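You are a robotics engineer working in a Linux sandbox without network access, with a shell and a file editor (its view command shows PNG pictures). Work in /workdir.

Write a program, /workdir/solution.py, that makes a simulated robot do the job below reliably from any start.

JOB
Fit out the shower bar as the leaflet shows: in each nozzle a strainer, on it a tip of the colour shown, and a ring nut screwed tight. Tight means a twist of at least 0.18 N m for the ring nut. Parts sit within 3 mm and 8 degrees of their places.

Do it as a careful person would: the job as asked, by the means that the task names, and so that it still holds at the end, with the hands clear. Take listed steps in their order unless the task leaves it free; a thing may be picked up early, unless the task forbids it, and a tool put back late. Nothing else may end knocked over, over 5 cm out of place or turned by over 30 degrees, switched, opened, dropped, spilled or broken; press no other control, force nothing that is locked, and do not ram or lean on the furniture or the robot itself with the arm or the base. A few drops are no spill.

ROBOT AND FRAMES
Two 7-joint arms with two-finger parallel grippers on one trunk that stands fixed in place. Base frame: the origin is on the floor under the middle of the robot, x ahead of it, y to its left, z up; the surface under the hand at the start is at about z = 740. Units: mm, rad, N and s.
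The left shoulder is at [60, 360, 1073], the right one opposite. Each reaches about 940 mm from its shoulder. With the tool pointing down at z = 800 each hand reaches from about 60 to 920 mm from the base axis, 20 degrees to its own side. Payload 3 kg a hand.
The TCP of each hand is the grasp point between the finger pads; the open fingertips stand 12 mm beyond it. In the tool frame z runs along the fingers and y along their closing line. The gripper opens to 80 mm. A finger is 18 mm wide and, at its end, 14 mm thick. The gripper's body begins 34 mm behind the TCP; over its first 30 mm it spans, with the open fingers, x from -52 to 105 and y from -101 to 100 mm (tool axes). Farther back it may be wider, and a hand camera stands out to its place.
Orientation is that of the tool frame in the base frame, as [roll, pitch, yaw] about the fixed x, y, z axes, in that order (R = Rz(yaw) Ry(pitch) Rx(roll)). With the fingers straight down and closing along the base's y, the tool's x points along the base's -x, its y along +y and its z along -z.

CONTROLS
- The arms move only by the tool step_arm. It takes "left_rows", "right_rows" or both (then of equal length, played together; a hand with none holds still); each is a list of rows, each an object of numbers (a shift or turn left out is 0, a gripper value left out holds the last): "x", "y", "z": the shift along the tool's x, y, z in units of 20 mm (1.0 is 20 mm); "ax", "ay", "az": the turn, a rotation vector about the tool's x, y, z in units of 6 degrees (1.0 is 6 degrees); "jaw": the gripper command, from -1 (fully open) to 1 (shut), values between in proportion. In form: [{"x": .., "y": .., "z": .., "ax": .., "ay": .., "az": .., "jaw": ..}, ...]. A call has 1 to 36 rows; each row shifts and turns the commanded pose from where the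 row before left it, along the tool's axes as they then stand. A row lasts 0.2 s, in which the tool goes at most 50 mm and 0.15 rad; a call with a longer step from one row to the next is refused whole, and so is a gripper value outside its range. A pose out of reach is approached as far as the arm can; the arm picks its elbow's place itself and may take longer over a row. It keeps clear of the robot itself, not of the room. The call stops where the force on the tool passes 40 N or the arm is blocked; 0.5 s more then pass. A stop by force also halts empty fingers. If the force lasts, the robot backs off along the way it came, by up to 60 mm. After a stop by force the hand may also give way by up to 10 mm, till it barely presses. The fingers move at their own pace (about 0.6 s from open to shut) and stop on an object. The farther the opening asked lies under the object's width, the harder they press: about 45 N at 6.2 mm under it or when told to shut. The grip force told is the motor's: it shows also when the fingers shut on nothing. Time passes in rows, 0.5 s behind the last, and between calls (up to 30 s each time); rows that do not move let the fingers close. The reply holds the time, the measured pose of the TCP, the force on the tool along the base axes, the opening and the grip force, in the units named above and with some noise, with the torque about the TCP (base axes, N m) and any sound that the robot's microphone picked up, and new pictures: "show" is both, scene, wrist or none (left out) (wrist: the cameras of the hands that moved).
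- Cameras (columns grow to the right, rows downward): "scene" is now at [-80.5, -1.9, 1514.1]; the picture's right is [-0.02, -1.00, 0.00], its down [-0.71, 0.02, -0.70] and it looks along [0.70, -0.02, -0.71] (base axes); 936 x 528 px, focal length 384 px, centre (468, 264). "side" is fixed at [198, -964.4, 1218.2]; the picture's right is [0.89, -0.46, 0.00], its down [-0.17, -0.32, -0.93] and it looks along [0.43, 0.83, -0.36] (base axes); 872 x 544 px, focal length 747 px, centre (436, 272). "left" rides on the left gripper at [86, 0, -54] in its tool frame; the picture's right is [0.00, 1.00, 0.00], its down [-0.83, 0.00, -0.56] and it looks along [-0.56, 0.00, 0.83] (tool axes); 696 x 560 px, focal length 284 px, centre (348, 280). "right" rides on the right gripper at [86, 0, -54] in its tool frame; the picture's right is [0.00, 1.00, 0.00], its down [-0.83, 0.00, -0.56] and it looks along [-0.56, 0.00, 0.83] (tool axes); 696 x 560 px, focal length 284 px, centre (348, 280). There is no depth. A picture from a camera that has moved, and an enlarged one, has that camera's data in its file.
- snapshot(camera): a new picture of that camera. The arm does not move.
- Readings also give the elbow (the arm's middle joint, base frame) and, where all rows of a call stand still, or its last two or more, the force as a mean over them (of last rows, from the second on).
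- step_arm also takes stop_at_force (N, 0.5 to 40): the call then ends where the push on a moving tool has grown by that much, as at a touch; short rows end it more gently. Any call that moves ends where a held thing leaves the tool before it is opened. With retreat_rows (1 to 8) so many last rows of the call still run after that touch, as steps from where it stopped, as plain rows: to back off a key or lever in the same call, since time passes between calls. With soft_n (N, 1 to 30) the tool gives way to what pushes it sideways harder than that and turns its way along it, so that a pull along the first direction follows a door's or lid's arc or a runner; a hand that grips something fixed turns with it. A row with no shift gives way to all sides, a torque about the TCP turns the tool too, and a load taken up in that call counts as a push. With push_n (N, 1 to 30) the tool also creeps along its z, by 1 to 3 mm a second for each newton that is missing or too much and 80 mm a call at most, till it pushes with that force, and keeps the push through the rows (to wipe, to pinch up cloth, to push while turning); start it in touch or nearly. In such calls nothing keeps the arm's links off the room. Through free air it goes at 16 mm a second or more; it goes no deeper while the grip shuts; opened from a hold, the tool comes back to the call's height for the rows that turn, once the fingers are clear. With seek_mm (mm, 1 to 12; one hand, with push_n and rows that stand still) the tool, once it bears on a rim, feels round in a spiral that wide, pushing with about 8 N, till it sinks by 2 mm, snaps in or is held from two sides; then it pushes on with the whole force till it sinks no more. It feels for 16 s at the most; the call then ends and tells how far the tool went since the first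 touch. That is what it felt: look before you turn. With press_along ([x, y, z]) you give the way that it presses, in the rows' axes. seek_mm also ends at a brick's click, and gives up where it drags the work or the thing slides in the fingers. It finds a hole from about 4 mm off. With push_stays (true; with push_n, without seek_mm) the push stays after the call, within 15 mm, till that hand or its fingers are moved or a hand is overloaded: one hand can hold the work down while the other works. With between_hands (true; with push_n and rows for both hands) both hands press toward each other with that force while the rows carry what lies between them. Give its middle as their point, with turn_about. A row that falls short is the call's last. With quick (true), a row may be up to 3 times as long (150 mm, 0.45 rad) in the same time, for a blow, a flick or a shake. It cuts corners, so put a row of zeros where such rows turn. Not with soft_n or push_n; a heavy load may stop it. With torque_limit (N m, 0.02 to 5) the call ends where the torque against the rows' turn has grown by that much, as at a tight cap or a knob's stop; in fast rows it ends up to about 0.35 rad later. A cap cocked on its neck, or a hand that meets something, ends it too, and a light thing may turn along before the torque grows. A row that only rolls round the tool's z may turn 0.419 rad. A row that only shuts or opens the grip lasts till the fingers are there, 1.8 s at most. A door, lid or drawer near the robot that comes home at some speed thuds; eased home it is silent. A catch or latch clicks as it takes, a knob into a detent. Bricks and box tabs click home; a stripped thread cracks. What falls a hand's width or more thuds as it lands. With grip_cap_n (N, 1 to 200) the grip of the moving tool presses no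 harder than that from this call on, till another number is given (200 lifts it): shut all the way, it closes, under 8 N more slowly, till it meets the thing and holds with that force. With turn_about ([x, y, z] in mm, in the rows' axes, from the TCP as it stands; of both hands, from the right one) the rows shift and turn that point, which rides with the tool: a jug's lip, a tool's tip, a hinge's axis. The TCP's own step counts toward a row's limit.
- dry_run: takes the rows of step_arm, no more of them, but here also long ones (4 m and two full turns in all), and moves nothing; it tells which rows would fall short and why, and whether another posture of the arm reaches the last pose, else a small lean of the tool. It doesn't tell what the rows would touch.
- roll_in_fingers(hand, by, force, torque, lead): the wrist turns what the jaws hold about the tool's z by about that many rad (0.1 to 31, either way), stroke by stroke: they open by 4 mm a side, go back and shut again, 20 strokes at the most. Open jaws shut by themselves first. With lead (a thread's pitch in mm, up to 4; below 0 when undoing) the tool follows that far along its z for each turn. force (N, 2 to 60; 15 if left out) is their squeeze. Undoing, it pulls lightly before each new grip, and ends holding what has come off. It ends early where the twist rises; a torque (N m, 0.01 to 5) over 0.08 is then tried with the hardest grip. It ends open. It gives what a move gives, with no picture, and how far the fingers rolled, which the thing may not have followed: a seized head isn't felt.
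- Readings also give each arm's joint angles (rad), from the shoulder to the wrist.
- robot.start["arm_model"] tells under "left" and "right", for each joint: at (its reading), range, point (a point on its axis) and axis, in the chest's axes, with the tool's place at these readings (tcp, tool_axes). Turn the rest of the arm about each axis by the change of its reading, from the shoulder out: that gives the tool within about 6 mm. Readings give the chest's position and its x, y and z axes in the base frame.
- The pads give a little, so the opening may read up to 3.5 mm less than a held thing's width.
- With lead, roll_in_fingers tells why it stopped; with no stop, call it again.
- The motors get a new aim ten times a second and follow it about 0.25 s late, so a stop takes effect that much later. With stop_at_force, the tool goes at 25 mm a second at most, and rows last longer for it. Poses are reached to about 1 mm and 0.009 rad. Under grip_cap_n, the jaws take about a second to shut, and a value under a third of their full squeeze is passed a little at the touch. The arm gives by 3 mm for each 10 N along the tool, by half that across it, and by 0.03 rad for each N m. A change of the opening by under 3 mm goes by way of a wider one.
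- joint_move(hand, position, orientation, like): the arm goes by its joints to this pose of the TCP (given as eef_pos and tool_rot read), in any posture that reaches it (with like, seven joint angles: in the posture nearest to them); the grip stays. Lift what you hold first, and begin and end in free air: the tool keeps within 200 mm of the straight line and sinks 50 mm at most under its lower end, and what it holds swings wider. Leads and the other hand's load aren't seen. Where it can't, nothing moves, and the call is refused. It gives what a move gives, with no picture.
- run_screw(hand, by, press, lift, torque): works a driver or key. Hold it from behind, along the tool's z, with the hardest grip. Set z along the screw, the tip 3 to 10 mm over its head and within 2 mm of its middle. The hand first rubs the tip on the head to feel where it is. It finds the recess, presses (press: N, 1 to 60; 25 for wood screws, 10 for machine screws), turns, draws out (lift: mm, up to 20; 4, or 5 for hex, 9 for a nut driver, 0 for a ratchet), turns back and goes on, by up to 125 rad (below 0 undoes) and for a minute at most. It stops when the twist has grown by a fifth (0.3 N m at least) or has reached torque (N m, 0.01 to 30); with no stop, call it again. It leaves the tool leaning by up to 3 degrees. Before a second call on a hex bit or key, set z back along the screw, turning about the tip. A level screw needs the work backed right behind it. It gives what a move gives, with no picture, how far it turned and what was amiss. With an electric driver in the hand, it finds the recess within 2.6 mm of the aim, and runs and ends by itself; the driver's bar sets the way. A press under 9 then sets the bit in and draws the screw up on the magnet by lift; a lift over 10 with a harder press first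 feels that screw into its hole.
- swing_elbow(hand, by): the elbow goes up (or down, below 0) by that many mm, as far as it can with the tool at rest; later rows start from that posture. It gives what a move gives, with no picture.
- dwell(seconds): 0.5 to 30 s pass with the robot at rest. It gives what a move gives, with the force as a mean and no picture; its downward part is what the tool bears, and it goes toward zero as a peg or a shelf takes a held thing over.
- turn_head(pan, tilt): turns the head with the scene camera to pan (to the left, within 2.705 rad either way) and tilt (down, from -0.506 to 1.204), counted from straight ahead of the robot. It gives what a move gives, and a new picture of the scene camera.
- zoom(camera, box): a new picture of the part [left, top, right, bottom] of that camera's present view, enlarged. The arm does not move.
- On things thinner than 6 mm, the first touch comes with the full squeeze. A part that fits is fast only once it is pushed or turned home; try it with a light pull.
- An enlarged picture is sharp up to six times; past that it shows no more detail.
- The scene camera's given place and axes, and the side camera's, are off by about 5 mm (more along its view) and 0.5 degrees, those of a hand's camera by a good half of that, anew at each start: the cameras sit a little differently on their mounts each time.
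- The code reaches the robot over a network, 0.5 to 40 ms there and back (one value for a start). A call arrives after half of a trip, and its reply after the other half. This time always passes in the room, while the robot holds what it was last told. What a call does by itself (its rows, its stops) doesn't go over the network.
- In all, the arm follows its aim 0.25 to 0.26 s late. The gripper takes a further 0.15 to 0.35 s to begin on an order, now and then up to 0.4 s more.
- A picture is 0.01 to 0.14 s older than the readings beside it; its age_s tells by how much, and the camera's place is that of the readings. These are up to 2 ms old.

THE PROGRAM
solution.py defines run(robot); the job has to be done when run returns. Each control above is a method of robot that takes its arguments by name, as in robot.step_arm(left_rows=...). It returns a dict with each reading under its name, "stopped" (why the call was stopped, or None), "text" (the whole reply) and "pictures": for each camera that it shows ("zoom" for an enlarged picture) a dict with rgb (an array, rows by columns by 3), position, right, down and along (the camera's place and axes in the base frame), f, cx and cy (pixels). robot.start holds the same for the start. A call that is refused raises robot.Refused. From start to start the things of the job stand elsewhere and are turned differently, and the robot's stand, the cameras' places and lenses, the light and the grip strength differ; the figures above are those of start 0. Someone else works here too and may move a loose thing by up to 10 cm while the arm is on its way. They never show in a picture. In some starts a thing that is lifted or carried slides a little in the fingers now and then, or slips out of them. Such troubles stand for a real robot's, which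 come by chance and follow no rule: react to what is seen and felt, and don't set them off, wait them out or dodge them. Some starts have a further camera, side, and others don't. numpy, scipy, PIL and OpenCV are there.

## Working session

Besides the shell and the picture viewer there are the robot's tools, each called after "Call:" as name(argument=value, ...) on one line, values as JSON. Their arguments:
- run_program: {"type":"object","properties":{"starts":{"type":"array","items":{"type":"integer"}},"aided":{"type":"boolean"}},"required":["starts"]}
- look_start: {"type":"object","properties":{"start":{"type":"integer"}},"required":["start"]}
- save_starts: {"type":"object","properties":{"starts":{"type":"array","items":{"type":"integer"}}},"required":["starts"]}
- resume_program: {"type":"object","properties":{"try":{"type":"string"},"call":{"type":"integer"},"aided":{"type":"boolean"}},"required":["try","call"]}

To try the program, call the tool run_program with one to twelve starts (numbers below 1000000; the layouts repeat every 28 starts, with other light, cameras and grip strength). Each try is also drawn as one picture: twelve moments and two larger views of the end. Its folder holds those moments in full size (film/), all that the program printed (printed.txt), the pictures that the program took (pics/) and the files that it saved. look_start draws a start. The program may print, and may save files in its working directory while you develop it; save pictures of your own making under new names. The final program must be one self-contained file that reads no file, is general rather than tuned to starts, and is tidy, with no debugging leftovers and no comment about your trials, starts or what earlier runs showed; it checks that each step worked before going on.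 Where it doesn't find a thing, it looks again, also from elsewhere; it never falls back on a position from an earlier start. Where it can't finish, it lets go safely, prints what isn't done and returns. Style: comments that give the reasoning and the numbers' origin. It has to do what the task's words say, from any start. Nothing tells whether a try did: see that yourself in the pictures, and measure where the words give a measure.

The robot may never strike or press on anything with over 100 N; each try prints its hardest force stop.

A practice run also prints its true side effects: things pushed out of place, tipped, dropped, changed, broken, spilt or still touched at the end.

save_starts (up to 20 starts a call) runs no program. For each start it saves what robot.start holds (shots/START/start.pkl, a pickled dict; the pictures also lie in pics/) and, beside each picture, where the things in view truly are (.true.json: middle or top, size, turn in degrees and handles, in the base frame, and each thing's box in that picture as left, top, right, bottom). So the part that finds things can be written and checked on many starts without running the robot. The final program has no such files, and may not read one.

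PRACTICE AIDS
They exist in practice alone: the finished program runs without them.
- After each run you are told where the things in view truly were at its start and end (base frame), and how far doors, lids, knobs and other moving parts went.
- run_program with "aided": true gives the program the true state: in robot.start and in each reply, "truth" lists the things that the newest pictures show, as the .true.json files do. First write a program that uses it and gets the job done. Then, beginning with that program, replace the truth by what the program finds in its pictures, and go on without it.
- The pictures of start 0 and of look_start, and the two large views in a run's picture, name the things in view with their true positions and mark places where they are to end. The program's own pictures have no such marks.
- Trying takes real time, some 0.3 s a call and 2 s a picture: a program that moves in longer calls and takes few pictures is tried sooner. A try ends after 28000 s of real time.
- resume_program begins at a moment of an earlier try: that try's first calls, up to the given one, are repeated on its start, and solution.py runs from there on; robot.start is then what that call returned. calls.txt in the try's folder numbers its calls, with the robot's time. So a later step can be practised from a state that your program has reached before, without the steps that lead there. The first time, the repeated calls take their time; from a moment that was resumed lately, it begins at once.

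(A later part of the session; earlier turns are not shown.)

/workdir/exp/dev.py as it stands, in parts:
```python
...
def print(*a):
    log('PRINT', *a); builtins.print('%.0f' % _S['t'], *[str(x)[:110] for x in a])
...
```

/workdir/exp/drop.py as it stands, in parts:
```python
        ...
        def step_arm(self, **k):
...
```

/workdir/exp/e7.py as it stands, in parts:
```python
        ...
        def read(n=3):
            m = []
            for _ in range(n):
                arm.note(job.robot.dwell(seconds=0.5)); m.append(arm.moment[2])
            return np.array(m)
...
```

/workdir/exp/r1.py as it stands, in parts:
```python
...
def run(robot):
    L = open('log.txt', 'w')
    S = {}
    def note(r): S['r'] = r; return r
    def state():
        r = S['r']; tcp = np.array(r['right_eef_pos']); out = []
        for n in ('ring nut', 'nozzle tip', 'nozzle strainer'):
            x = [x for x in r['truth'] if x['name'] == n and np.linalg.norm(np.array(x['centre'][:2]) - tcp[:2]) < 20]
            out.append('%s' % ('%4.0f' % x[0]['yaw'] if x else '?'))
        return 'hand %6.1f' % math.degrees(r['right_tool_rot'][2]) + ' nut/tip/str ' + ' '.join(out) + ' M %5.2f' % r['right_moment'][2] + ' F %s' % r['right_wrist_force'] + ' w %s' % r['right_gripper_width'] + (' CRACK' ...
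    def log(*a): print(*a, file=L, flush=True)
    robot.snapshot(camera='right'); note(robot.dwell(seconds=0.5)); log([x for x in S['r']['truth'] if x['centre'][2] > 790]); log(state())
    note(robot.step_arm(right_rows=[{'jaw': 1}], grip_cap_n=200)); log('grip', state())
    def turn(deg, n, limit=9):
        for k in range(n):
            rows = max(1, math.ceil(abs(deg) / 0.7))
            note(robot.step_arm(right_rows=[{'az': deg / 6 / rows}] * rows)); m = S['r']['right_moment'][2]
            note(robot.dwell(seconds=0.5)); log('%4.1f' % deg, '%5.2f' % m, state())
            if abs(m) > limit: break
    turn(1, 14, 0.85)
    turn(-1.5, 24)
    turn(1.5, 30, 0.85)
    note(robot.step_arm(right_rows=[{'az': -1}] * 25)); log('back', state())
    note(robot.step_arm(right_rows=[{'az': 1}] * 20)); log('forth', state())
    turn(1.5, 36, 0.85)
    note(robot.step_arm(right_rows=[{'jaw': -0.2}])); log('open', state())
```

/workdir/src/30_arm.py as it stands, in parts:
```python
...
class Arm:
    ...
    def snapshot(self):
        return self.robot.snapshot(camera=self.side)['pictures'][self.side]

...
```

Call:
resume_program(try="020_start28", call=204, aided=true)

```text
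start 28: the program crashed; ended at 267 s after 1 calls; force stops 0; side effects: none; picture: runs/021_start28/film.png
truly, at the start (base frame, mm): nozzle strainer middle [534.0, 267.0, 758.0], turned 77.0 degrees; nozzle tip middle [669.0, -251.0, 751.0], turned 43.0 degrees; nozzle strainer middle [805.0, 192.0, 758.0], turned 105.0 degrees; nozzle tip middle [822.0, -215.0, 751.0], turned 76.0 degrees; nozzle strainer middle [721.0, 179.0, 758.0], turned 11.0 degrees; nozzle tip middle [561.0, -183.0, 751.0], turned 93.0 degrees; nozzle strainer middle [632.0, -23.0, 758.0], turned -17.0 degrees; nozzle tip middle [583.0, -389.0, 751.0], turned -26.0 degrees; nozzle strainer middle [555.0, -9.0, 758.0], turned -176.0 degrees; nozzle tip middle [612.0, -130.0, 751.0], turned 180.0 degrees; ring nut middle [745.0, -536.0, 753.0], turned 43.0 degrees; ring nut middle [505.0, -113.0, 753.0], turned -178.0 degrees; ring nut middle [694.0, -93.0, 753.0], turned 174.0 degrees; ring nut middle [750.0, -319.0, 753.0], turned 160.0 degrees; ring nut middle [662.0, -372.0, 753.0], turned -31.0 degrees; strainer holder middle [660.0, 165.0, 747.0], turned -90.0 degrees
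truly, at the end (base frame, mm): nozzle strainer middle [534.0, 267.0, 758.0], turned 77.0 degrees; nozzle tip middle [771.0, -139.0, 828.0], turned 36.0 degrees; nozzle strainer middle [805.0, 192.0, 758.0], turned 105.0 degrees; nozzle tip middle [822.0, -215.0, 751.0], turned 76.0 degrees; nozzle strainer middle [721.0, 179.0, 758.0], turned 11.0 degrees; nozzle tip middle [561.0, -183.0, 751.0], turned 93.0 degrees; nozzle strainer middle [769.0, 1.0, 804.0], turned -17.0 degrees; nozzle tip middle [583.0, -389.0, 751.0], turned -26.0 degrees; nozzle strainer middle [771.0, -140.0, 804.0], turned 169.0 degrees; nozzle tip middle [769.0, 1.0, 828.0], turned -165.0 degrees; ring nut middle [745.0, -536.0, 753.0], turned 43.0 degrees; ring nut middle [505.0, -113.0, 753.0], turned -178.0 degrees; ring nut middle [694.0, -93.0, 753.0], turned 174.0 degrees; ring nut middle [750.0, -319.0, 753.0], turned 160.0 degrees; ring nut middle [770.0, -140.0, 812.0], turned -12.0 degrees; leaflet middle [1007.0, -137.0, 873.0], turned -88.0 degrees
Traceback (most recent call last):
  File "solution.py", line 13, in run
    note(robot.snapshot(camera='right')); log([x for x in S['r']['truth'] if x['centre'][2] > 790]); log(state())
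                                                                                                         ~~~~~^^
  File "solution.py", line 7, in state
    r = S['r']; tcp = np.array(r['right_eef_pos']); out = []
                               ~^^^^^^^^^^^^^^^^^
KeyError: 'right_eef_pos'
```

```bash
cd /workdir && python3 - <<'E'
s=open('exp/r1.py').read()
s=s.replace("note(robot.snapshot(camera='right')); log(","robot.snapshot(camera='right'); note(robot.dwell(seconds=0.5)); log(")
open('exp/r1.py','w').write(s)
E
cp exp/r1.py solution.py; grep -n "snapshot" solution.py
```

```text
13:    robot.snapshot(camera='right'); note(robot.dwell(seconds=0.5)); log([x for x in S['r']['truth'] if x['centre'][2] > 790]); log(state())
```

Call:
resume_program(try="020_start28", call=204, aided=true)

```text
start 28: the program ran to its end; ended at 483 s after 196 calls; force stops 1, the hardest at 40 N; side effects: none; picture: runs/022_start28/film.png
truly, at the start (base frame, mm): nozzle strainer middle [534.0, 267.0, 758.0], turned 77.0 degrees; nozzle tip middle [669.0, -251.0, 751.0], turned 43.0 degrees; nozzle strainer middle [805.0, 192.0, 758.0], turned 105.0 degrees; nozzle tip middle [822.0, -215.0, 751.0], turned 76.0 degrees; nozzle strainer middle [721.0, 179.0, 758.0], turned 11.0 degrees; nozzle tip middle [561.0, -183.0, 751.0], turned 93.0 degrees; nozzle strainer middle [632.0, -23.0, 758.0], turned -17.0 degrees; nozzle tip middle [583.0, -389.0, 751.0], turned -26.0 degrees; nozzle strainer middle [555.0, -9.0, 758.0], turned -176.0 degrees; nozzle tip middle [612.0, -130.0, 751.0], turned 180.0 degrees; ring nut middle [745.0, -536.0, 753.0], turned 43.0 degrees; ring nut middle [505.0, -113.0, 753.0], turned -178.0 degrees; ring nut middle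 [694.0, -93.0, 753.0], turned 174.0 degrees; ring nut middle [750.0, -319.0, 753.0], turned 160.0 degrees; ring nut middle [662.0, -372.0, 753.0], turned -31.0 degrees; strainer holder middle [660.0, 165.0, 747.0], turned -90.0 degrees
truly, at the end (base frame, mm): nozzle strainer middle [534.0, 267.0, 758.0], turned 77.0 degrees; nozzle tip middle [771.0, -140.0, 828.0], turned 24.0 degrees; nozzle strainer middle [805.0, 192.0, 758.0], turned 105.0 degrees; nozzle tip middle [822.0, -215.0, 751.0], turned 76.0 degrees; nozzle strainer middle [721.0, 179.0, 758.0], turned 11.0 degrees; nozzle tip middle [561.0, -183.0, 751.0], turned 93.0 degrees; nozzle strainer middle [769.0, 1.0, 804.0], turned -17.0 degrees; nozzle tip middle [583.0, -389.0, 751.0], turned -26.0 degrees; nozzle tip middle [769.0, 1.0, 828.0], turned -165.0 degrees; ring nut middle [745.0, -536.0, 753.0], turned 43.0 degrees; ring nut middle [505.0, -113.0, 753.0], turned -178.0 degrees; ring nut middle [694.0, -93.0, 753.0], turned 174.0 degrees; ring nut middle [750.0, -319.0, 753.0], turned 160.0 degrees; ring nut middle [770.0, -140.0, 812.0], turned -43.0 degrees; leaflet middle [1007.0, -137.0, 873.0], turned -88.0 degrees; strainer holder middle [660.0, 165.0, 747.0], turned -90.0 degrees
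```

```bash
cd /workdir && cut -c1-400 runs/022_start28/log.txt | head -1; tail -n +2 runs/022_start28/log.txt | sed 's/nut\/tip\/str//; s/  */ /g' | cut -c1-130
```

```text
[{'name': 'nozzle tip', 'centre': [771.0, -139.0, 828.0], 'size': [20.0, 20.0, 22.0], 'yaw': 36.0, 'tilt': 0, 'foot_top_z': [817.0, 839.0]}, {'name': 'nozzle tip', 'centre': [769.0, 1.0, 828.0], 'size': [20.0, 20.0, 22.0], 'yaw': -165.0, 'tilt': 0, 'foot_top_z': [817.0, 839.0]}, {'name': 'ring nut', 'centre': [770.0, -140.0, 812.0], 'size': [35.0, 35.0, 26.0], 'yaw': -12.0, 'tilt': 0, 'foot_top_z'
hand -131.6 -12 36 ? M 0.01 F [1.0, 0.6, 0.8] w 47.1 
grip hand -131.6 -12 36 ? M 0.00 F [-0.1, 0.2, 0.0] w 34.8 
 1.0 0.05 hand -132.4 -12 36 ? M 0.08 F [0.8, -0.4, 0.0] w 34.8 
 1.0 0.05 hand -133.4 -13 36 ? M 0.05 F [-0.1, -0.1, -0.4] w 34.8 
 1.0 0.04 hand -134.5 -15 36 ? M 0.03 F [-1.6, -0.4, -2.3] w 34.8 
 1.0 0.05 hand -135.4 -15 36 ? M 0.07 F [-3.4, -1.1, -1.9] w 34.8 
 1.0 0.08 hand -136.7 -17 35 ? M 0.05 F [-4.9, -1.2, -0.1] w 34.8 
 1.0 0.05 hand -137.4 -17 35 ? M 0.03 F [0.2, 0.4, -0.6] w 34.8 
 1.0 0.06 hand -138.7 -19 35 ? M 0.03 F [-3.8, -3.2, 0.2] w 34.8 
 1.0 0.11 hand -139.5 -20 35 ? M 0.06 F [-7.0, -2.2, 0.2] w 34.8 
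 1.0 0.13 hand -140.4 -21 35 ? M 0.05 F [-4.3, -2.0, -0.2] w 34.8 
 1.0 0.08 hand -141.6 -22 34 ? M 0.05 F [-5.2, -2.3, -0.4] w 34.8 
 1.0 0.12 hand -142.3 -22 34 ? M 0.07 F [-5.9, -4.4, -0.2] w 34.8 
 1.0 0.16 hand -143.5 -23 34 ? M 0.07 F [-1.0, -3.2, 0.6] w 34.8 
 1.0 0.10 hand -144.5 -24 34 ? M 0.04 F [-0.5, -3.4, -0.1] w 34.8 
 1.0 0.13 hand -145.5 -25 34 ? M 0.05 F [1.0, -3.0, 0.5] w 34.8 
-1.5 -0.11 hand -144.3 -24 34 ? M 0.00 F [0.6, -0.2, 0.5] w 34.8 
-1.5 -0.10 hand -142.6 -23 34 ? M -0.04 F [-4.5, -2.5, 0.5] w 34.8 
-1.5 -0.08 hand -141.4 -21 34 ? M -0.02 F [-2.5, -2.6, 0.0] w 34.8 
-1.5 -0.02 hand -139.9 -20 35 ? M -0.06 F [1.6, -2.2, -2.0] w 34.8 
-1.5 -0.06 hand -138.3 -18 35 ? M 0.04 F [1.2, 0.7, -0.4] w 34.8 
-1.5 -0.07 hand -136.7 -17 35 ? M -0.01 F [-3.0, -0.8, -0.3] w 34.8 
-1.5 0.00 hand -135.2 -15 35 ? M -0.06 F [-1.5, -2.9, -1.1] w 34.8 
-1.5 -0.04 hand -133.7 -14 36 ? M -0.07 F [1.7, 0.2, 0.0] w 34.8 
-1.5 -0.03 hand -132.3 -12 36 ? M -0.04 F [1.2, 0.0, 0.2] w 34.8 
-1.5 -0.04 hand -130.9 -11 36 ? M -0.03 F [1.1, 2.6, -0.5] w 34.8 
-1.5 -0.02 hand -129.1 -9 36 ? M -0.02 F [-3.5, 0.6, -0.1] w 34.8 
-1.5 -0.04 hand -127.8 -8 36 ? M -0.05 F [-0.5, 0.5, 0.4] w 34.8 
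-1.5 -0.02 hand -126.1 -6 36 ? M -0.01 F [0.5, 0.3, 0.1] w 34.8 
-1.5 -0.03 hand -124.9 -5 36 ? M 0.00 F [-0.3, -0.1, -3.3] w 34.8 
-1.5 -0.02 hand -123.1 -3 36 ? M 0.00 F [1.2, 0.1, -1.4] w 34.8 
-1.5 0.03 hand -121.7 -2 36 ? M -0.03 F [1.6, -2.1, -0.1] w 34.8 
-1.5 0.02 hand -120.2 0 36 ? M -0.02 F [2.7, -0.6, -2.4] w 34.8 
-1.5 -0.04 hand -118.8 1 36 ? M -0.01 F [0.4, 0.2, 1.1] w 34.8 
-1.5 0.05 hand -117.0 3 36 ? M 0.01 F [-0.9, -0.5, 1.0] w 34.8 
-1.5 -0.04 hand -115.6 4 36 ? M 0.00 F [5.4, 1.2, 0.2] w 34.8 
-1.5 -0.04 hand -114.4 6 36 ? M 0.00 F [4.5, 1.7, -0.2] w 34.8 
-1.5 -0.02 hand -112.8 7 36 ? M 0.00 F [4.9, 1.4, -0.3] w 34.8 
-1.5 0.01 hand -111.1 9 36 ? M 0.04 F [-0.3, -0.2, 0.8] w 34.8 
-1.5 -0.02 hand -109.9 10 36 ? M 0.01 F [-0.9, 0.2, 0.3] w 34.8 
 1.5 0.04 hand -111.1 9 36 ? M 0.00 F [0.5, 0.3, 2.1] w 34.8 
 1.5 -0.04 hand -112.6 8 36 ? M -0.04 F [2.1, 1.0, -0.5] w 34.8 
 1.5 0.00 hand -114.1 6 36 ? M -0.03 F [-1.0, 0.2, -0.2] w 34.8 
 1.5 0.01 hand -115.5 5 36 ? M 0.04 F [-0.4, -0.4, 2.0] w 34.8 
 1.5 0.04 hand -116.8 3 36 ? M 0.01 F [0.0, -3.0, 0.4] w 34.8 
 1.5 0.01 hand -118.3 2 36 ? M 0.03 F [5.5, -0.1, 0.0] w 34.8 
 1.5 -0.03 hand -119.8 0 36 ? M 0.06 F [-0.4, -0.3, 1.0] w 34.8 
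 1.5 0.01 hand -121.3 -1 36 ? M 0.02 F [-0.6, -1.2, 0.2] w 34.8 
 1.5 0.05 hand -123.1 -3 36 ? M 0.02 F [-3.5, -0.3, -0.3] w 34.8 
 1.5 0.01 hand -124.6 -4 36 ? M 0.04 F [1.1, 3.4, 0.1] w 34.8 
 1.5 0.02 hand -125.9 -6 36 ? M 0.01 F [0.1, 0.2, -0.1] w 34.8 
 1.5 0.01 hand -127.3 -7 36 ? M 0.03 F [1.2, 0.6, 0.2] w 34.8 
 1.5 0.04 hand -128.8 -9 36 ? M 0.03 F [0.4, 0.7, -1.0] w 34.8 
 1.5 0.03 hand -130.6 -10 36 ? M 0.02 F [0.1, -0.7, 0.2] w 34.8 
 1.5 -0.02 hand -132.0 -12 36 ? M -0.02 F [-0.7, -0.4, -1.3] w 34.8 
 1.5 0.05 hand -133.4 -13 36 ? M 0.02 F [-2.1, -0.1, 0.4] w 34.8 
 1.5 0.04 hand -135.0 -15 35 ? M -0.01 F [1.5, 1.3, -0.1] w 34.8 
 1.5 0.05 hand -136.3 -16 35 ? M 0.04 F [-1.5, -0.1, 1.4] w 34.8 
 1.5 0.03 hand -137.8 -18 35 ? M 0.04 F [-0.3, -0.9, 2.6] w 34.8 
 1.5 0.10 hand -139.5 -19 35 ? M 0.07 F [1.8, 0.1, 1.8] w 34.8 
 1.5 0.14 hand -141.1 -21 34 ? M 0.05 F [-1.9, 0.0, 0.5] w 34.8 
 1.5 0.10 hand -142.4 -22 34 ? M 0.06 F [1.3, 0.3, 0.3] w 34.8 
 1.5 0.14 hand -144.2 -24 34 ? M 0.12 F [1.2, -0.8, -0.2] w 34.8 
 1.5 0.16 hand -145.3 -25 34 ? M 0.01 F [0.8, 0.0, 0.4] w 34.8 
 1.5 0.16 hand -146.7 -27 33 ? M 0.11 F [-0.9, -2.2, -0.4] w 34.8 
 1.5 0.16 hand -148.3 -28 33 ? M 0.07 F [-1.9, -0.5, -1.9] w 34.8 
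 1.5 0.25 hand -149.7 -30 33 ? M 0.13 F [-3.5, -0.9, -2.0] w 34.8 
 1.5 0.43 hand -151.4 -31 32 ? M 0.12 F [-0.3, -3.2, -3.7] w 34.8 
 1.5 0.32 hand -152.7 -32 32 ? M 0.12 F [-4.9, -2.7, -1.3] w 34.8 
 1.5 0.31 hand -154.0 -33 31 ? M 0.26 F [-6.1, -1.9, 0.1] w 34.8 
back hand -4.4 116 32 ? M 0.04 F [4.3, -1.8, -0.7] w 34.8 
forth hand -124.5 -4 32 ? M -0.09 F [-1.6, -0.6, 1.3] w 34.8 
 1.5 -0.01 hand -126.2 -6 32 ? M -0.02 F [-0.4, -2.7, 0.0] w 34.8 
 1.5 0.04 hand -127.3 -7 32 ? M 0.06 F [0.3, -0.4, -1.1] w 34.8 
 1.5 0.03 hand -129.1 -8 32 ? M 0.01 F [-0.9, -2.7, 0.0] w 34.8 
 1.5 0.07 hand -130.5 -10 31 ? M 0.03 F [-0.8, -0.6, -3.0] w 34.8 
 1.5 0.04 hand -132.0 -11 31 ? M 0.00 F [1.3, 1.0, -0.1] w 34.8 
 1.5 0.04 hand -133.3 -13 31 ? M 0.04 F [2.0, 0.6, 0.2] w 34.8 
 1.5 0.06 hand -135.0 -14 31 ? M 0.05 F [3.6, 0.7, -0.6] w 34.8 
 1.5 0.05 hand -136.5 -16 31 ? M 0.02 F [0.9, 4.2, 0.0] w 34.8 
 1.5 0.08 hand -137.9 -17 31 ? M 0.03 F [1.9, 0.5, 0.7] w 34.8 
 1.5 0.04 hand -139.7 -19 30 ? M 0.01 F [2.6, 0.7, -0.8] w 34.8 
 1.5 0.05 hand -140.9 -20 30 ? M 0.04 F [3.1, 1.4, -0.5] w 34.8 
 1.5 0.16 hand -142.3 -22 30 ? M 0.03 F [-0.8, -3.1, -2.3] w 34.8 
 1.5 0.14 hand -144.1 -24 30 ? M 0.02 F [0.3, -3.2, 0.0] w 34.8 
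 1.5 0.16 hand -145.5 -25 29 ? M 0.06 F [-5.5, -2.0, 0.1] w 34.8 
 1.5 0.16 hand -146.9 -26 29 ? M 0.10 F [-3.5, -3.6, 1.8] w 34.8 
 1.5 0.21 hand -148.4 -28 29 ? M 0.09 F [-3.2, -0.2, 4.1] w 34.8 
 1.5 0.34 hand -149.9 -29 28 ? M 0.17 F [3.0, -0.8, 1.5] w 34.8 
 1.5 0.27 hand -151.4 -31 28 ? M 0.18 F [-2.2, -0.3, 4.8] w 34.8 
 1.5 0.49 hand -152.8 -32 27 ? M 0.34 F [-2.3, -0.6, 4.5] w 34.8 
 1.5 0.02 hand -154.3 -33 27 ? M 0.38 F [-0.1, 0.9, 0.2] w 34.8 
 1.5 0.05 hand -155.6 -35 27 ? M 0.12 F [4.0, 2.6, 0.6] w 34.8 
 1.5 0.69 hand -157.1 -36 26 ? M 0.23 F [1.7, 1.0, 0.5] w 34.8 
 1.5 0.52 hand -158.4 -37 26 ? M 0.21 F [-0.1, 1.4, 0.1] w 34.8 
 1.5 0.70 hand -160.0 -39 25 ? M 0.44 F [-4.4, 1.3, 1.3] w 34.8 
 1.5 0.84 hand -161.3 -40 25 ? M 0.51 F [-5.2, -0.5, 1.9] w 34.8 
 1.5 0.41 hand -162.9 -41 24 ? M 0.47 F [-3.7, -1.9, 2.7] w 34.8 
 1.5 0.99 hand -164.3 -43 24 ? M 0.60 F [-1.2, -0.1, 4.1] w 34.8 
open hand -164.3 -43 24 ? M -0.01 F [-0.3, -0.6, 0.2] w 38.9 stopped in row 1 (right hand): the force on the tool passed 
```

```bash
cd /workdir && cat > exp/r2.py <<'E'
import numpy as np, math
def run(robot):
    L = open('log.txt', 'w')
    S = {}
    def note(r): S['r'] = r; return r
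    def yaw(n):
        r = S['r']; tcp = np.array(r['right_eef_pos'])
        x = [x for x in r['truth'] if x['name'] == n and np.linalg.norm(np.array(x['centre'][:2]) - tcp[:2]) < 20]
        return '%.0f' % x[0]['yaw'] if x else '?'
    def log(*a): print(*a, file=L, flush=True)
    robot.snapshot(camera='right'); note(robot.dwell(seconds=0.5)); log([(x['name'], x['centre'], x['yaw'], x['tilt']) for x in S['r']['truth'] if x['centre'][2] > 790])
    note(robot.step_arm(right_rows=[{'jaw': 1}], grip_cap_n=35))
    def turn(deg, n, limit=9):
        out = []
        for k in range(n):
            rows = max(1, math.ceil(abs(deg) / 0.7)) if abs(deg) < 5 else math.ceil(abs(deg) / 6)
            note(robot.step_arm(right_rows=[{'az': deg / 6 / rows}] * rows)); r = S['r']; m = r['right_moment'][2]
            out.append('%s/%s:%.2f%s%s' % (yaw('ring nut'), yaw('nozzle tip'), m, ' CRACK' * ('crack' in r['text']), ' STOP' * bool(r['stopped'])))
            if abs(m) > limit: break
        log('%+.1f' % deg, 'hand %.0f' % math.degrees(r['right_tool_rot'][2]), *out)
    turn(1, 5, 0.6)
    turn(-2, 8)
    turn(2, 16, 0.55)
    turn(-40, 1)
    turn(2, 30, 0.55)
    turn(-120, 1)
    turn(90, 1)
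    turn(2, 30, 0.55)
    turn(-2, 14)
    log([(x['name'], x['centre'], x['yaw'], x['tilt']) for x in S['r']['truth'] if x['centre'][2] > 790])
E
cp exp/r2.py solution.py
```

```text
(no output)
```

Call:
resume_program(try="020_start28", call=212, aided=true)

```text
start 28: the program ran to its end; ended at 373 s after 82 calls; force stops 0; side effects: sb nut4 is still touched; picture: runs/023_start28/film.png
truly, at the start (base frame, mm): nozzle strainer middle [534.0, 267.0, 758.0], turned 77.0 degrees; nozzle tip middle [669.0, -251.0, 751.0], turned 43.0 degrees; nozzle strainer middle [805.0, 192.0, 758.0], turned 105.0 degrees; nozzle tip middle [822.0, -215.0, 751.0], turned 76.0 degrees; nozzle strainer middle [721.0, 179.0, 758.0], turned 11.0 degrees; nozzle tip middle [561.0, -183.0, 751.0], turned 93.0 degrees; nozzle strainer middle [632.0, -23.0, 758.0], turned -17.0 degrees; nozzle tip middle [583.0, -389.0, 751.0], turned -26.0 degrees; nozzle strainer middle [555.0, -9.0, 758.0], turned -176.0 degrees; nozzle tip middle [612.0, -130.0, 751.0], turned 180.0 degrees; ring nut middle [745.0, -536.0, 753.0], turned 43.0 degrees; ring nut middle [505.0, -113.0, 753.0], turned -178.0 degrees; ring nut middle [694.0, -93.0, 753.0], turned 174.0 degrees; ring nut middle [750.0, -319.0, 753.0], turned 160.0 degrees; ring nut middle [662.0, -372.0, 753.0], turned -31.0 degrees; strainer holder middle [660.0, 165.0, 747.0], turned -90.0 degrees
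truly, at the end (base frame, mm): nozzle strainer middle [534.0, 267.0, 758.0], turned 77.0 degrees; nozzle tip middle [771.0, -139.0, 828.0], turned 29.0 degrees; nozzle strainer middle [805.0, 192.0, 758.0], turned 105.0 degrees; nozzle strainer middle [721.0, 179.0, 758.0], turned 11.0 degrees; nozzle tip middle [561.0, -183.0, 751.0], turned 93.0 degrees; nozzle tip middle [583.0, -389.0, 751.0], turned -26.0 degrees; nozzle tip middle [769.0, 1.0, 828.0], turned -165.0 degrees; ring nut middle [745.0, -536.0, 753.0], turned 43.0 degrees; ring nut middle [505.0, -113.0, 753.0], turned -178.0 degrees; ring nut middle [694.0, -93.0, 753.0], turned 174.0 degrees; ring nut middle [750.0, -319.0, 753.0], turned 160.0 degrees; ring nut middle [770.0, -140.0, 812.0], turned -9.0 degrees; leaflet middle [1007.0, -137.0, 873.0], turned -88.0 degrees; strainer holder middle [660.0, 165.0, 747.0], turned -90.0 degrees
```

```bash
cd /workdir && cat runs/023_start28/log.txt
```

```text
[('nozzle tip', [771.0, -139.0, 828.0], 36.0, 0), ('nozzle strainer', [769.0, 1.0, 804.0], -17.0, 0), ('nozzle tip', [769.0, 1.0, 828.0], -165.0, 0), ('ring nut', [770.0, -140.0, 812.0], -16.0, 0), ('leaflet', [1007.0, -137.0, 873.0], -88.0, 0)]
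+1.0 hand -139 -16/36:0.50 -16/36:0.59 -16/36:0.70
-2.0 hand -125 -16/36:-0.16 -16/36:-0.17 -13/36:-0.07 -11/36:-0.02 -9/36:-0.07 -7/36:-0.01 -6/37:-0.06 -4/37:-0.02
+2.0 hand -156 -5/37:0.03 -7/36:0.02 -9/36:0.01 -11/36:0.04 -13/36:0.05 -15/36:0.05 -18/36:0.10 -19/35:0.06 -21/35:0.11 -23/35:0.17 -25/34:0.14 -27/34:0.23 -29/34:0.14 -31/33:0.42 -33/33:0.48 -35/33:0.41
-40.0 hand -117 4/33:0.00
+2.0 hand -160 3/33:-0.01 0/33:0.01 -2/33:0.02 -4/33:0.04 -6/33:-0.01 -8/33:0.06 -10/33:0.04 -12/33:0.04 -14/32:0.01 -16/32:0.05 -18/32:0.03 -20/32:0.06 -22/31:0.09 -24/31:0.19 -26/31:0.20 -28/30:0.23 -30/30:0.16 -32/30:0.13 -33/29:0.18 -35/29:0.43 -37/29:0.53 -38/28:0.56
-120.0 hand -41 80/29:0.01
+90.0 hand -131 -10/29:0.05
+2.0 hand -156 -12/28:0.06 -14/28:0.07 -16/28:0.05 -18/28:0.05 -20/28:0.13 -22/27:0.05 -24/27:0.16 -26/27:0.18 -28/26:0.29 -30/26:0.20 -32/26:0.37 -34/25:0.55 -35/25:0.62
-2.0 hand -129 -35/25:-0.47 -33/25:-0.19 -31/26:-0.33 -29/26:-0.28 -27/26:-0.17 -25/27:-0.14 -23/27:-0.08 -21/27:-0.11 -19/28:-0.06 -17/28:-0.06 -15/28:-0.06 -13/28:-0.04 -11/29:-0.07 -9/29:0.00
[('nozzle tip', [771.0, -139.0, 828.0], 29.0, 0), ('nozzle strainer', [769.0, 1.0, 804.0], -17.0, 0), ('nozzle tip', [769.0, 1.0, 828.0], -165.0, 0), ('ring nut', [770.0, -140.0, 812.0], -9.0, 0), ('leaflet', [1007.0, -137.0, 873.0], -88.0, 0)]
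```

```bash
cd /workdir && cat > exp/r3.py <<'E'
import numpy as np, math
SEAT = -16
def run(robot):
    L = open('log.txt', 'w')
    S = {}
    def note(r): S['r'] = r; return r
    def x():
        r = S['r']; tcp = np.array(r['right_eef_pos'])
        n = [x for x in r['truth'] if x['name'] == 'ring nut' and np.linalg.norm(np.array(x['centre'][:2]) - tcp[:2]) < 20]
        return (SEAT - n[0]['yaw'] + 180) % 360 - 180
    def log(*a): print(*a, file=L, flush=True)
    def turn(deg, per=6.0, **k):
        rows = min(36, max(1, math.ceil(abs(deg) / per)))
        note(robot.step_arm(right_rows=[{'az': deg / 6 / rows}] * rows, **k)); return S['r']['right_moment'][2]
    def grip(cap): note(robot.step_arm(right_rows=[{'jaw': 1}], grip_cap_n=cap))
    def opn(): note(robot.step_arm(right_rows=[{'jaw': 1 - 47 / 40}], grip_cap_n=200))
    def goto(t):
        for _ in range(3):
            if abs(t - x()) > 1: turn(t - x(), 3)
    def steps(n):
        out = []
        for k in range(n):
            m = turn(2, 0.7); out.append('%.0f:%.2f' % (x(), m))
            if m > 0.5: break
        return ' '.join(out)
    robot.snapshot(camera='right'); note(robot.dwell(seconds=0.5)); grip(35)
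    for rep in range(6):
        goto(-20); goto(-10); log('steps     ', steps(10))
        goto(-20); m = turn(32, 0.9); log('slow      ', x(), m)
        goto(-30); m = turn(42, 8); log('fast      ', x(), m)
        goto(-20); goto(-4); opn(); turn(-7 if rep % 2 else 4); grip(35); log('regrip    ', x(), steps(7))
        goto(-60); opn(); grip(15); m = turn(200, 8, torque_limit=0.14); a = x(); opn(); grip(35); log('light fast', a, steps(7), 'hand %.0f' % math.degrees(S['r']['right_tool_rot'][2]))
    opn()
E
cp exp/r3.py solution.py
```

```text
(no output)
```

Call:
resume_program(try="020_start28", call=204, aided=true)

```text
start 28: the program ran to its end; ended at 683 s after 250 calls; force stops 0; side effects: none; picture: runs/024_start28/film.png
truly, at the start (base frame, mm): nozzle strainer middle [534.0, 267.0, 758.0], turned 77.0 degrees; nozzle tip middle [669.0, -251.0, 751.0], turned 43.0 degrees; nozzle strainer middle [805.0, 192.0, 758.0], turned 105.0 degrees; nozzle tip middle [822.0, -215.0, 751.0], turned 76.0 degrees; nozzle strainer middle [721.0, 179.0, 758.0], turned 11.0 degrees; nozzle tip middle [561.0, -183.0, 751.0], turned 93.0 degrees; nozzle strainer middle [632.0, -23.0, 758.0], turned -17.0 degrees; nozzle tip middle [583.0, -389.0, 751.0], turned -26.0 degrees; nozzle strainer middle [555.0, -9.0, 758.0], turned -176.0 degrees; nozzle tip middle [612.0, -130.0, 751.0], turned 180.0 degrees; ring nut middle [745.0, -536.0, 753.0], turned 43.0 degrees; ring nut middle [505.0, -113.0, 753.0], turned -178.0 degrees; ring nut middle [694.0, -93.0, 753.0], turned 174.0 degrees; ring nut middle [750.0, -319.0, 753.0], turned 160.0 degrees; ring nut middle [662.0, -372.0, 753.0], turned -31.0 degrees; strainer holder middle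 [660.0, 165.0, 747.0], turned -90.0 degrees
truly, at the end (base frame, mm): nozzle strainer middle [534.0, 267.0, 758.0], turned 77.0 degrees; nozzle tip middle [771.0, -140.0, 828.0], turned 1.0 degrees; nozzle strainer middle [805.0, 192.0, 758.0], turned 105.0 degrees; nozzle tip middle [822.0, -215.0, 751.0], turned 76.0 degrees; nozzle strainer middle [721.0, 179.0, 758.0], turned 11.0 degrees; nozzle tip middle [561.0, -183.0, 751.0], turned 93.0 degrees; nozzle strainer middle [769.0, 1.0, 804.0], turned -17.0 degrees; nozzle tip middle [583.0, -389.0, 751.0], turned -26.0 degrees; nozzle tip middle [769.0, 1.0, 828.0], turned -165.0 degrees; ring nut middle [745.0, -536.0, 753.0], turned 43.0 degrees; ring nut middle [505.0, -113.0, 753.0], turned -178.0 degrees; ring nut middle [694.0, -93.0, 753.0], turned 174.0 degrees; ring nut middle [750.0, -319.0, 753.0], turned 160.0 degrees; ring nut middle [770.0, -140.0, 812.0], turned -34.0 degrees; leaflet middle [1007.0, -137.0, 873.0], turned -88.0 degrees; strainer holder middle [660.0, 165.0, 747.0], turned -90.0 degrees
```

```bash
cd /workdir && cat runs/024_start28/log.txt
```

```text
steps      -8:0.03 -6:0.02 -4:0.04 -2:0.04 0:0.04 2:0.12 3:0.08 6:0.15 7:0.17 9:0.18
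slow       12.0 0.09
fast       12.0 0.21
regrip     -4.0 -2:-0.01 0:0.06 2:0.11 4:0.10 6:0.15 8:0.16 10:0.27
light fast 9.0 11:0.18 13:0.22 15:0.44 16:0.30 18:0.29 20:0.64 hand -156
steps      -8:0.00 -6:0.01 -4:0.06 -2:0.02 0:0.03 2:0.10 4:0.11 6:0.12 8:0.17 9:0.13
slow       12.0 0.17
fast       12.0 0.34
regrip     -4.0 -2:0.06 0:-0.03 1:-0.01 4:0.08 5:0.09 7:0.06 9:0.11
light fast 5.0 7:0.19 9:0.21 11:0.17 13:0.23 15:0.29 16:0.54 hand -153
steps      -8:0.04 -6:0.07 -4:0.07 -2:0.04 0:0.05 2:0.07 4:0.11 6:0.14 8:0.13 10:0.20
slow       12.0 0.28
fast       12.0 0.29
regrip     -4.0 -2:0.04 0:0.02 2:0.09 4:-0.04 7:0.03 8:0.22 10:0.20
light fast 7.0 8:0.22 10:0.14 12:0.25 14:0.44 16:0.49 18:0.50 19:0.61 hand -156
steps      -8:0.03 -6:0.06 -3:0.03 -2:0.00 0:0.02 2:0.07 4:0.10 6:0.15 8:0.24 10:0.18
slow       12.0 0.17
fast       12.0 0.23
regrip     -4.0 -3:0.03 -1:0.04 1:0.06 3:0.11 5:0.04 7:0.08 8:0.16
light fast 6.0 7:0.15 9:0.26 11:0.23 13:0.26 15:0.43 17:0.23 18:0.43 hand -155
steps      -8:0.01 -6:0.01 -4:0.08 -2:0.01 0:0.02 2:0.03 4:0.09 6:0.12 8:0.12 10:0.21
slow       12.0 0.2
fast       12.0 0.21
regrip     -4.0 -2:0.02 0:0.07 2:0.06 4:0.09 6:0.16 8:0.18 10:0.21
light fast 6.0 7:0.20 9:0.22 11:0.15 13:0.25 15:0.21 17:0.39 19:0.38 hand -155
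steps      -9:-0.02 -7:0.00 -5:0.06 -3:0.02 -1:0.04 1:0.08 3:0.08 5:0.05 7:0.09 9:0.15
slow       12.0 0.22
fast       12.0 0.37
regrip     -5.0 -3:0.08 -1:0.06 1:0.04 3:0.08 5:0.11 7:0.23 8:0.10
light fast 5.0 6:0.15 8:0.17 10:0.31 12:0.29 14:0.22 16:0.40 18:0.38 hand -154
```

```bash
cd /workdir && awk '$2>352 && $2<368' runs/020_start1/calls.txt; grep -nE "^ *(29[5-9]|3[0-8][0-9])\." runs/020_start1/log.txt | cut -c1-210 | grep -v NUTYAW
```

```text
252 353.2 s step_arm
253 353.9 s step_arm
254 355.4 s step_arm
255 360.2 s step_arm
256 361.4 s step_arm
257 362.1 s step_arm
258 362.8 s step_arm
259 364.2 s step_arm
260 365.3 s step_arm
261 366.4 s step_arm
262 367.6 s step_arm
114: 298.5   play 38 {'stop_at_force': 8.0} [769.3 -49.2 824.6] y30 l0 err [ 0.2 -0.2 -0.8] w 35.7 g 18.6 F [ 0.1 -0.1  1.3] M [0.02 0.04 0.06] 
115: 298.5   let_go
117: 300.7   #33 fit black [769.9 -49.1 802.9] t0.3 d [0.71 0.04 0.07] s 0.44 truth [ 0.1 -0.9  0.3] t0
118: 300.7  screw 3
119: 307.6   route r [769.3 -49.1 855.7] y209 l0 err [-0.4 -0.1  0.1] q [ 0.2  1.   0.4  1.1 -0.4  1.1 -3.1] elb -45 wall 846
120: 309.7   play 8 {'stop_at_force': 8} [768.6 -49.3 824.6] y209 l-0 err [-0.7 -0.2 -0.2] w 49.8 g 0.0 F [ 0.4 -0.6 -0.5] M [0.03 0.   0.03] 
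121: 314.1   play 1 {'grip_cap_n': 15} [769.  -49.1 824.1] y209 l0 err [ 0.7  1.  -0.7] w 35.7 g 13.9 F [ 1.5  2.8 -0.1] M [-0.02  0.01 -0.01] 
123: 321.6   play 35 {'torque_limit': 0.14} [769.5 -49.7 823.2] y-71 l-0 err [ 1.2  0.4 -0. ] w 35.3 g 13.0 F [ 4.9  3.  -0.4] M [-0.01 -0.02 -0.04] 
125: 334.7   play 1 {'grip_cap_n': 15} [769.3 -49.4 823. ] y209 l-0 err [-0.  -0.3  1.8] w 36.0 g 13.1 F [ 0.3 -0.8 -0.9] M [-0.02  0.02 -0.02] 
127: 342.4   play 35 {'torque_limit': 0.14} [769.3 -49.3 821.4] y-71 l-0 err [-0.  -0.2  1.7] w 36.0 g 13.0 F [-1.6 -1.1  0.6] M [ 0.02  0.03 -0.03] 
129: 355.4   play 1 {'grip_cap_n': 15} [769.6 -49.2 821.2] y209 l0 err [ 0.3 -0.1  2.5] w 36.1 g 14.3 F [ 2.4  2.1 -0.1] M [0.02 0.01 0.  ] 
131: 360.2   play 35 {'torque_limit': 0.14} [768.9 -49.8 820.4] y48 l-0 err [-0.4 -0.7  2.7] w 36.2 g 13.5 F [-3.2 -0.6  0. ] M [0.   0.02 0.02] stopped in row 22 (right hand): the torque grew by the amount ask
133: 364.2   play 1 {'grip_cap_n': 35} [768.5 -49.6 820.7] y48 l-0 err [ 0.2 -0.5 -0.1] w 36.1 g 23.4 F [-1.1 -2.7 -0.3] M [0. 0. 0.] 
135: 378.7   TWISTS g 23.3 57:0.27 55:0.22 54:0.36 54:0.31 54:0.28 55:0.25 55:0.19 55:0.25 55:0.21 55:0.01 55:0.01 54:0.51 54:0.50
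137: 381.6   #34 screw black [769.5 -49.1 798.3] t0.2 d [ 0.22 -0.03 -0.39] s 0.39 truth [ 0.5 -0.9  0.9] t0
138: 381.6  PRINT Stopping: enough
139: 381.6  ALLDONE [] {1: np.float64(0.37), 3: np.float64(0.36)}
140: 386.9  route r [ 769.8 -189.1  855.7] y-81 l0 err [ 0.8  0.2 -0.2] q [ 0.5  0.9 -0.4  1.4  0.3  1.   1.5] elb 48 wall 814
141: 389.2  play 8 {'stop_at_force': 8} [ 770.2 -189.   820.6] y-82 l-0 err [ 0.4  0.1 -0.1] w 47.4 g 0.1 F [-0.3  0.   0.5] M [ 0.    0.01 -0.03] 
```

```bash
cd /workdir && python3 - <<'E'
s=open('exp/r3.py').read()
s=s.replace("SEAT = -16","SEAT = 55")
s=s.replace("    for rep in range(6):\n","    log('first', x(), steps(6))\n    for back in (-6, -10, -14):\n        goto(back); log('back', x(), steps(10))\n    for rep in range(5):\n")
open('exp/r4.py','w').write(s)
E
cp exp/r4.py solution.py
```

```text
(no output)
```

Call:
resume_program(try="020_start1", call=256, aided=true)

```text
start 1: the program ran to its end; ended at 750 s after 252 calls; force stops 0; side effects: none; picture: runs/025_start1/film.png
truly, at the start (base frame, mm): nozzle strainer middle [718.0, 113.0, 758.0], turned -118.0 degrees; nozzle tip middle [628.0, -276.0, 751.0], turned -133.0 degrees; nozzle strainer middle [607.0, -137.0, 758.0], turned 107.0 degrees; nozzle tip middle [559.0, -74.0, 751.0], turned -8.0 degrees; nozzle strainer middle [646.0, -69.0, 758.0], turned -49.0 degrees; nozzle tip middle [681.0, -159.0, 751.0], turned 88.0 degrees; nozzle strainer middle [787.0, 129.0, 758.0], turned 69.0 degrees; nozzle tip middle [645.0, -576.0, 751.0], turned -178.0 degrees; nozzle strainer middle [706.0, -25.0, 758.0], turned 113.0 degrees; nozzle tip middle [716.0, -393.0, 751.0], turned 121.0 degrees; ring nut middle [601.0, -476.0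, 753.0], turned 9.0 degrees; ring nut middle [692.0, -258.0, 753.0], turned 96.0 degrees; ring nut middle [664.0, -470.0, 753.0], turned 56.0 degrees; ring nut middle [508.0, -376.0, 753.0], turned 30.0 degrees; ring nut middle [801.0, -388.0, 753.0], turned 165.0 degrees; strainer holder middle [660.0, 115.0, 747.0], turned -90.0 degrees
truly, at the end (base frame, mm): nozzle strainer middle [718.0, 113.0, 758.0], turned -118.0 degrees; nozzle tip middle [769.0, -50.0, 828.0], turned -167.0 degrees; nozzle strainer middle [771.0, -190.0, 804.0], turned 102.0 degrees; nozzle tip middle [559.0, -74.0, 751.0], turned -8.0 degrees; nozzle strainer middle [769.0, -50.0, 804.0], turned -67.0 degrees; nozzle tip middle [681.0, -159.0, 751.0], turned 88.0 degrees; nozzle strainer middle [787.0, 129.0, 758.0], turned 69.0 degrees; nozzle tip middle [645.0, -576.0, 751.0], turned -178.0 degrees; nozzle strainer middle [706.0, -25.0, 758.0], turned 113.0 degrees; nozzle tip middle [771.0, -190.0, 828.0], turned 132.0 degrees; ring nut middle [770.0, -50.0, 812.0], turned 37.0 degrees; ring nut middle [692.0, -258.0, 753.0], turned 96.0 degrees; ring nut middle [770.0, -190.0, 812.0], turned 66.0 degrees; ring nut middle [508.0, -376.0, 753.0], turned 30.0 degrees; ring nut middle [801.0, -388.0, 753.0], turned 165.0 degrees; leaflet middle [964.0, -10.0, 873.0], turned -95.0 degrees
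```

```bash
cd /workdir && cat $(ls -d runs/*_start1 | tail -1)/log.txt
```

```text
first -4.0 -2:0.24 0:0.28 1:0.39 1:0.31 1:0.33 0:0.27
back -5.0 -3:0.05 -1:0.12 0:0.26 0:0.19 0:0.19 0:0.11 0:0.11 0:0.06 1:0.51
back -9.0 -8:0.03 -6:0.06 -4:0.03 -2:0.05 0:0.02 2:0.01 4:0.13 6:0.12 8:0.16 10:0.19
back -14.0 -12:0.01 -9:0.05 -7:-0.01 -6:0.01 -4:-0.01 -2:0.03 0:0.04 2:0.05 4:0.08 6:0.15
steps      -9:0.03 -7:0.02 -5:-0.01 -3:0.07 -1:0.04 1:0.09 4:0.08 5:0.13 7:0.13 9:0.10
slow       12.0 0.29
fast       12.0 0.26
regrip     -5.0 -2:0.06 -1:0.08 1:0.10 3:0.11 6:0.13 7:0.17 9:0.18
light fast 6.0 7:0.18 9:0.14 11:0.26 13:0.24 15:0.36 16:0.26 18:0.33 hand -174
steps      -8:0.02 -6:0.02 -4:0.03 -2:-0.01 0:0.05 2:0.11 4:0.04 6:0.10 8:0.18 10:0.06
slow       12.0 0.3
fast       12.0 0.23
regrip     -5.0 -3:0.01 -1:0.04 1:0.08 3:0.11 5:0.13 7:0.08 8:0.12
light fast 6.0 8:0.13 10:0.14 11:0.19 13:0.20 15:0.32 17:0.37 18:0.37 hand -174
steps      -8:0.02 -6:0.03 -4:0.03 -2:-0.02 0:0.05 2:0.05 4:0.08 6:0.14 8:0.16 9:0.15
slow       12.0 0.3
fast       13.0 0.21
regrip     -4.0 -2:0.04 0:0.06 2:0.07 4:0.07 6:0.08 8:0.09 10:0.12
light fast 5.0 7:0.09 9:0.14 11:0.20 13:0.23 15:0.26 16:0.36 18:0.32 hand -174
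steps      -8:0.02 -6:0.01 -4:0.03 -2:0.06 0:0.06 2:0.03 4:0.07 6:0.16 8:0.14 10:0.11
slow       12.0 0.19
fast       12.0 0.24
regrip     -5.0 -3:0.03 -1:0.05 1:0.10 3:0.08 5:0.13 7:0.12 8:0.12
light fast 6.0 7:0.14 9:0.24 11:0.21 13:0.26 15:0.39 16:0.36 18:0.49 hand -174
steps      -7:0.02 -6:-0.02 -4:0.01 -2:0.00 0:0.07 2:0.12 4:0.10 6:0.13 8:0.13 10:0.21
slow       12.0 0.25
fast       12.0 0.17
regrip     -4.0 -1:0.05 1:0.04 3:0.10 5:0.06 7:0.13 8:0.06 10:0.16
light fast 5.0 7:0.15 9:0.14 11:0.21 12:0.20 14:0.38 16:0.36 18:0.51 hand -174
```

```bash
cd /workdir && ls runs/020_start1/pics | tail -12; ls runs/020_start28/pics | tail -5; grep -n "#27\|#26" runs/020_start28/log.txt | head; python3 - <<'E'
import cv2, glob, numpy as np
ims=[]
for r in ('020_start1','020_start28','020_start29','020_start57'):
    f=[x for x in sorted(glob.glob(f'runs/{r}/pics/*zoom*.png'))][-1]
    im=cv2.imread(f); print(f, im.shape)
    im=(255*(im/255.)**0.55).astype(np.uint8); ims.append(im[30:530,100:600])
cv2.imwrite('tmp/ribs.png', np.vstack([np.hstack(ims[:2]),np.hstack(ims[2:])]))
E
```

```text
252_zoom.json
252_zoom.png
257_zoom.json
257_zoom.png
268_zoom.json
268_zoom.png
315_zoom.json
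315_zoom.png
318_right.json
318_right.png
333_right.json
333_right.png
365_zoom.png
373_right.json
373_right.png
394_left.json
394_left.png
87: 204.7   #26 fit black [ 771.  -140.   802.3] t0.2 d [ 0.2   0.27 -0.46] s 0.42 truth [-1.  -0.   0.9] t0
123: 314.2   #27 screw black [ 770.7 -140.   798.7] t0.2 d [ 0.11 -0.07 -0.03] s 0.50 truth [-0.7  0.   0.5] t0
runs/020_start1/pics/315_zoom.png (560, 696, 3)
runs/020_start28/pics/365_zoom.png (560, 696, 3)
runs/020_start29/pics/295_zoom.png (560, 696, 3)
runs/020_start57/pics/351_zoom.png (560, 696, 3)
```

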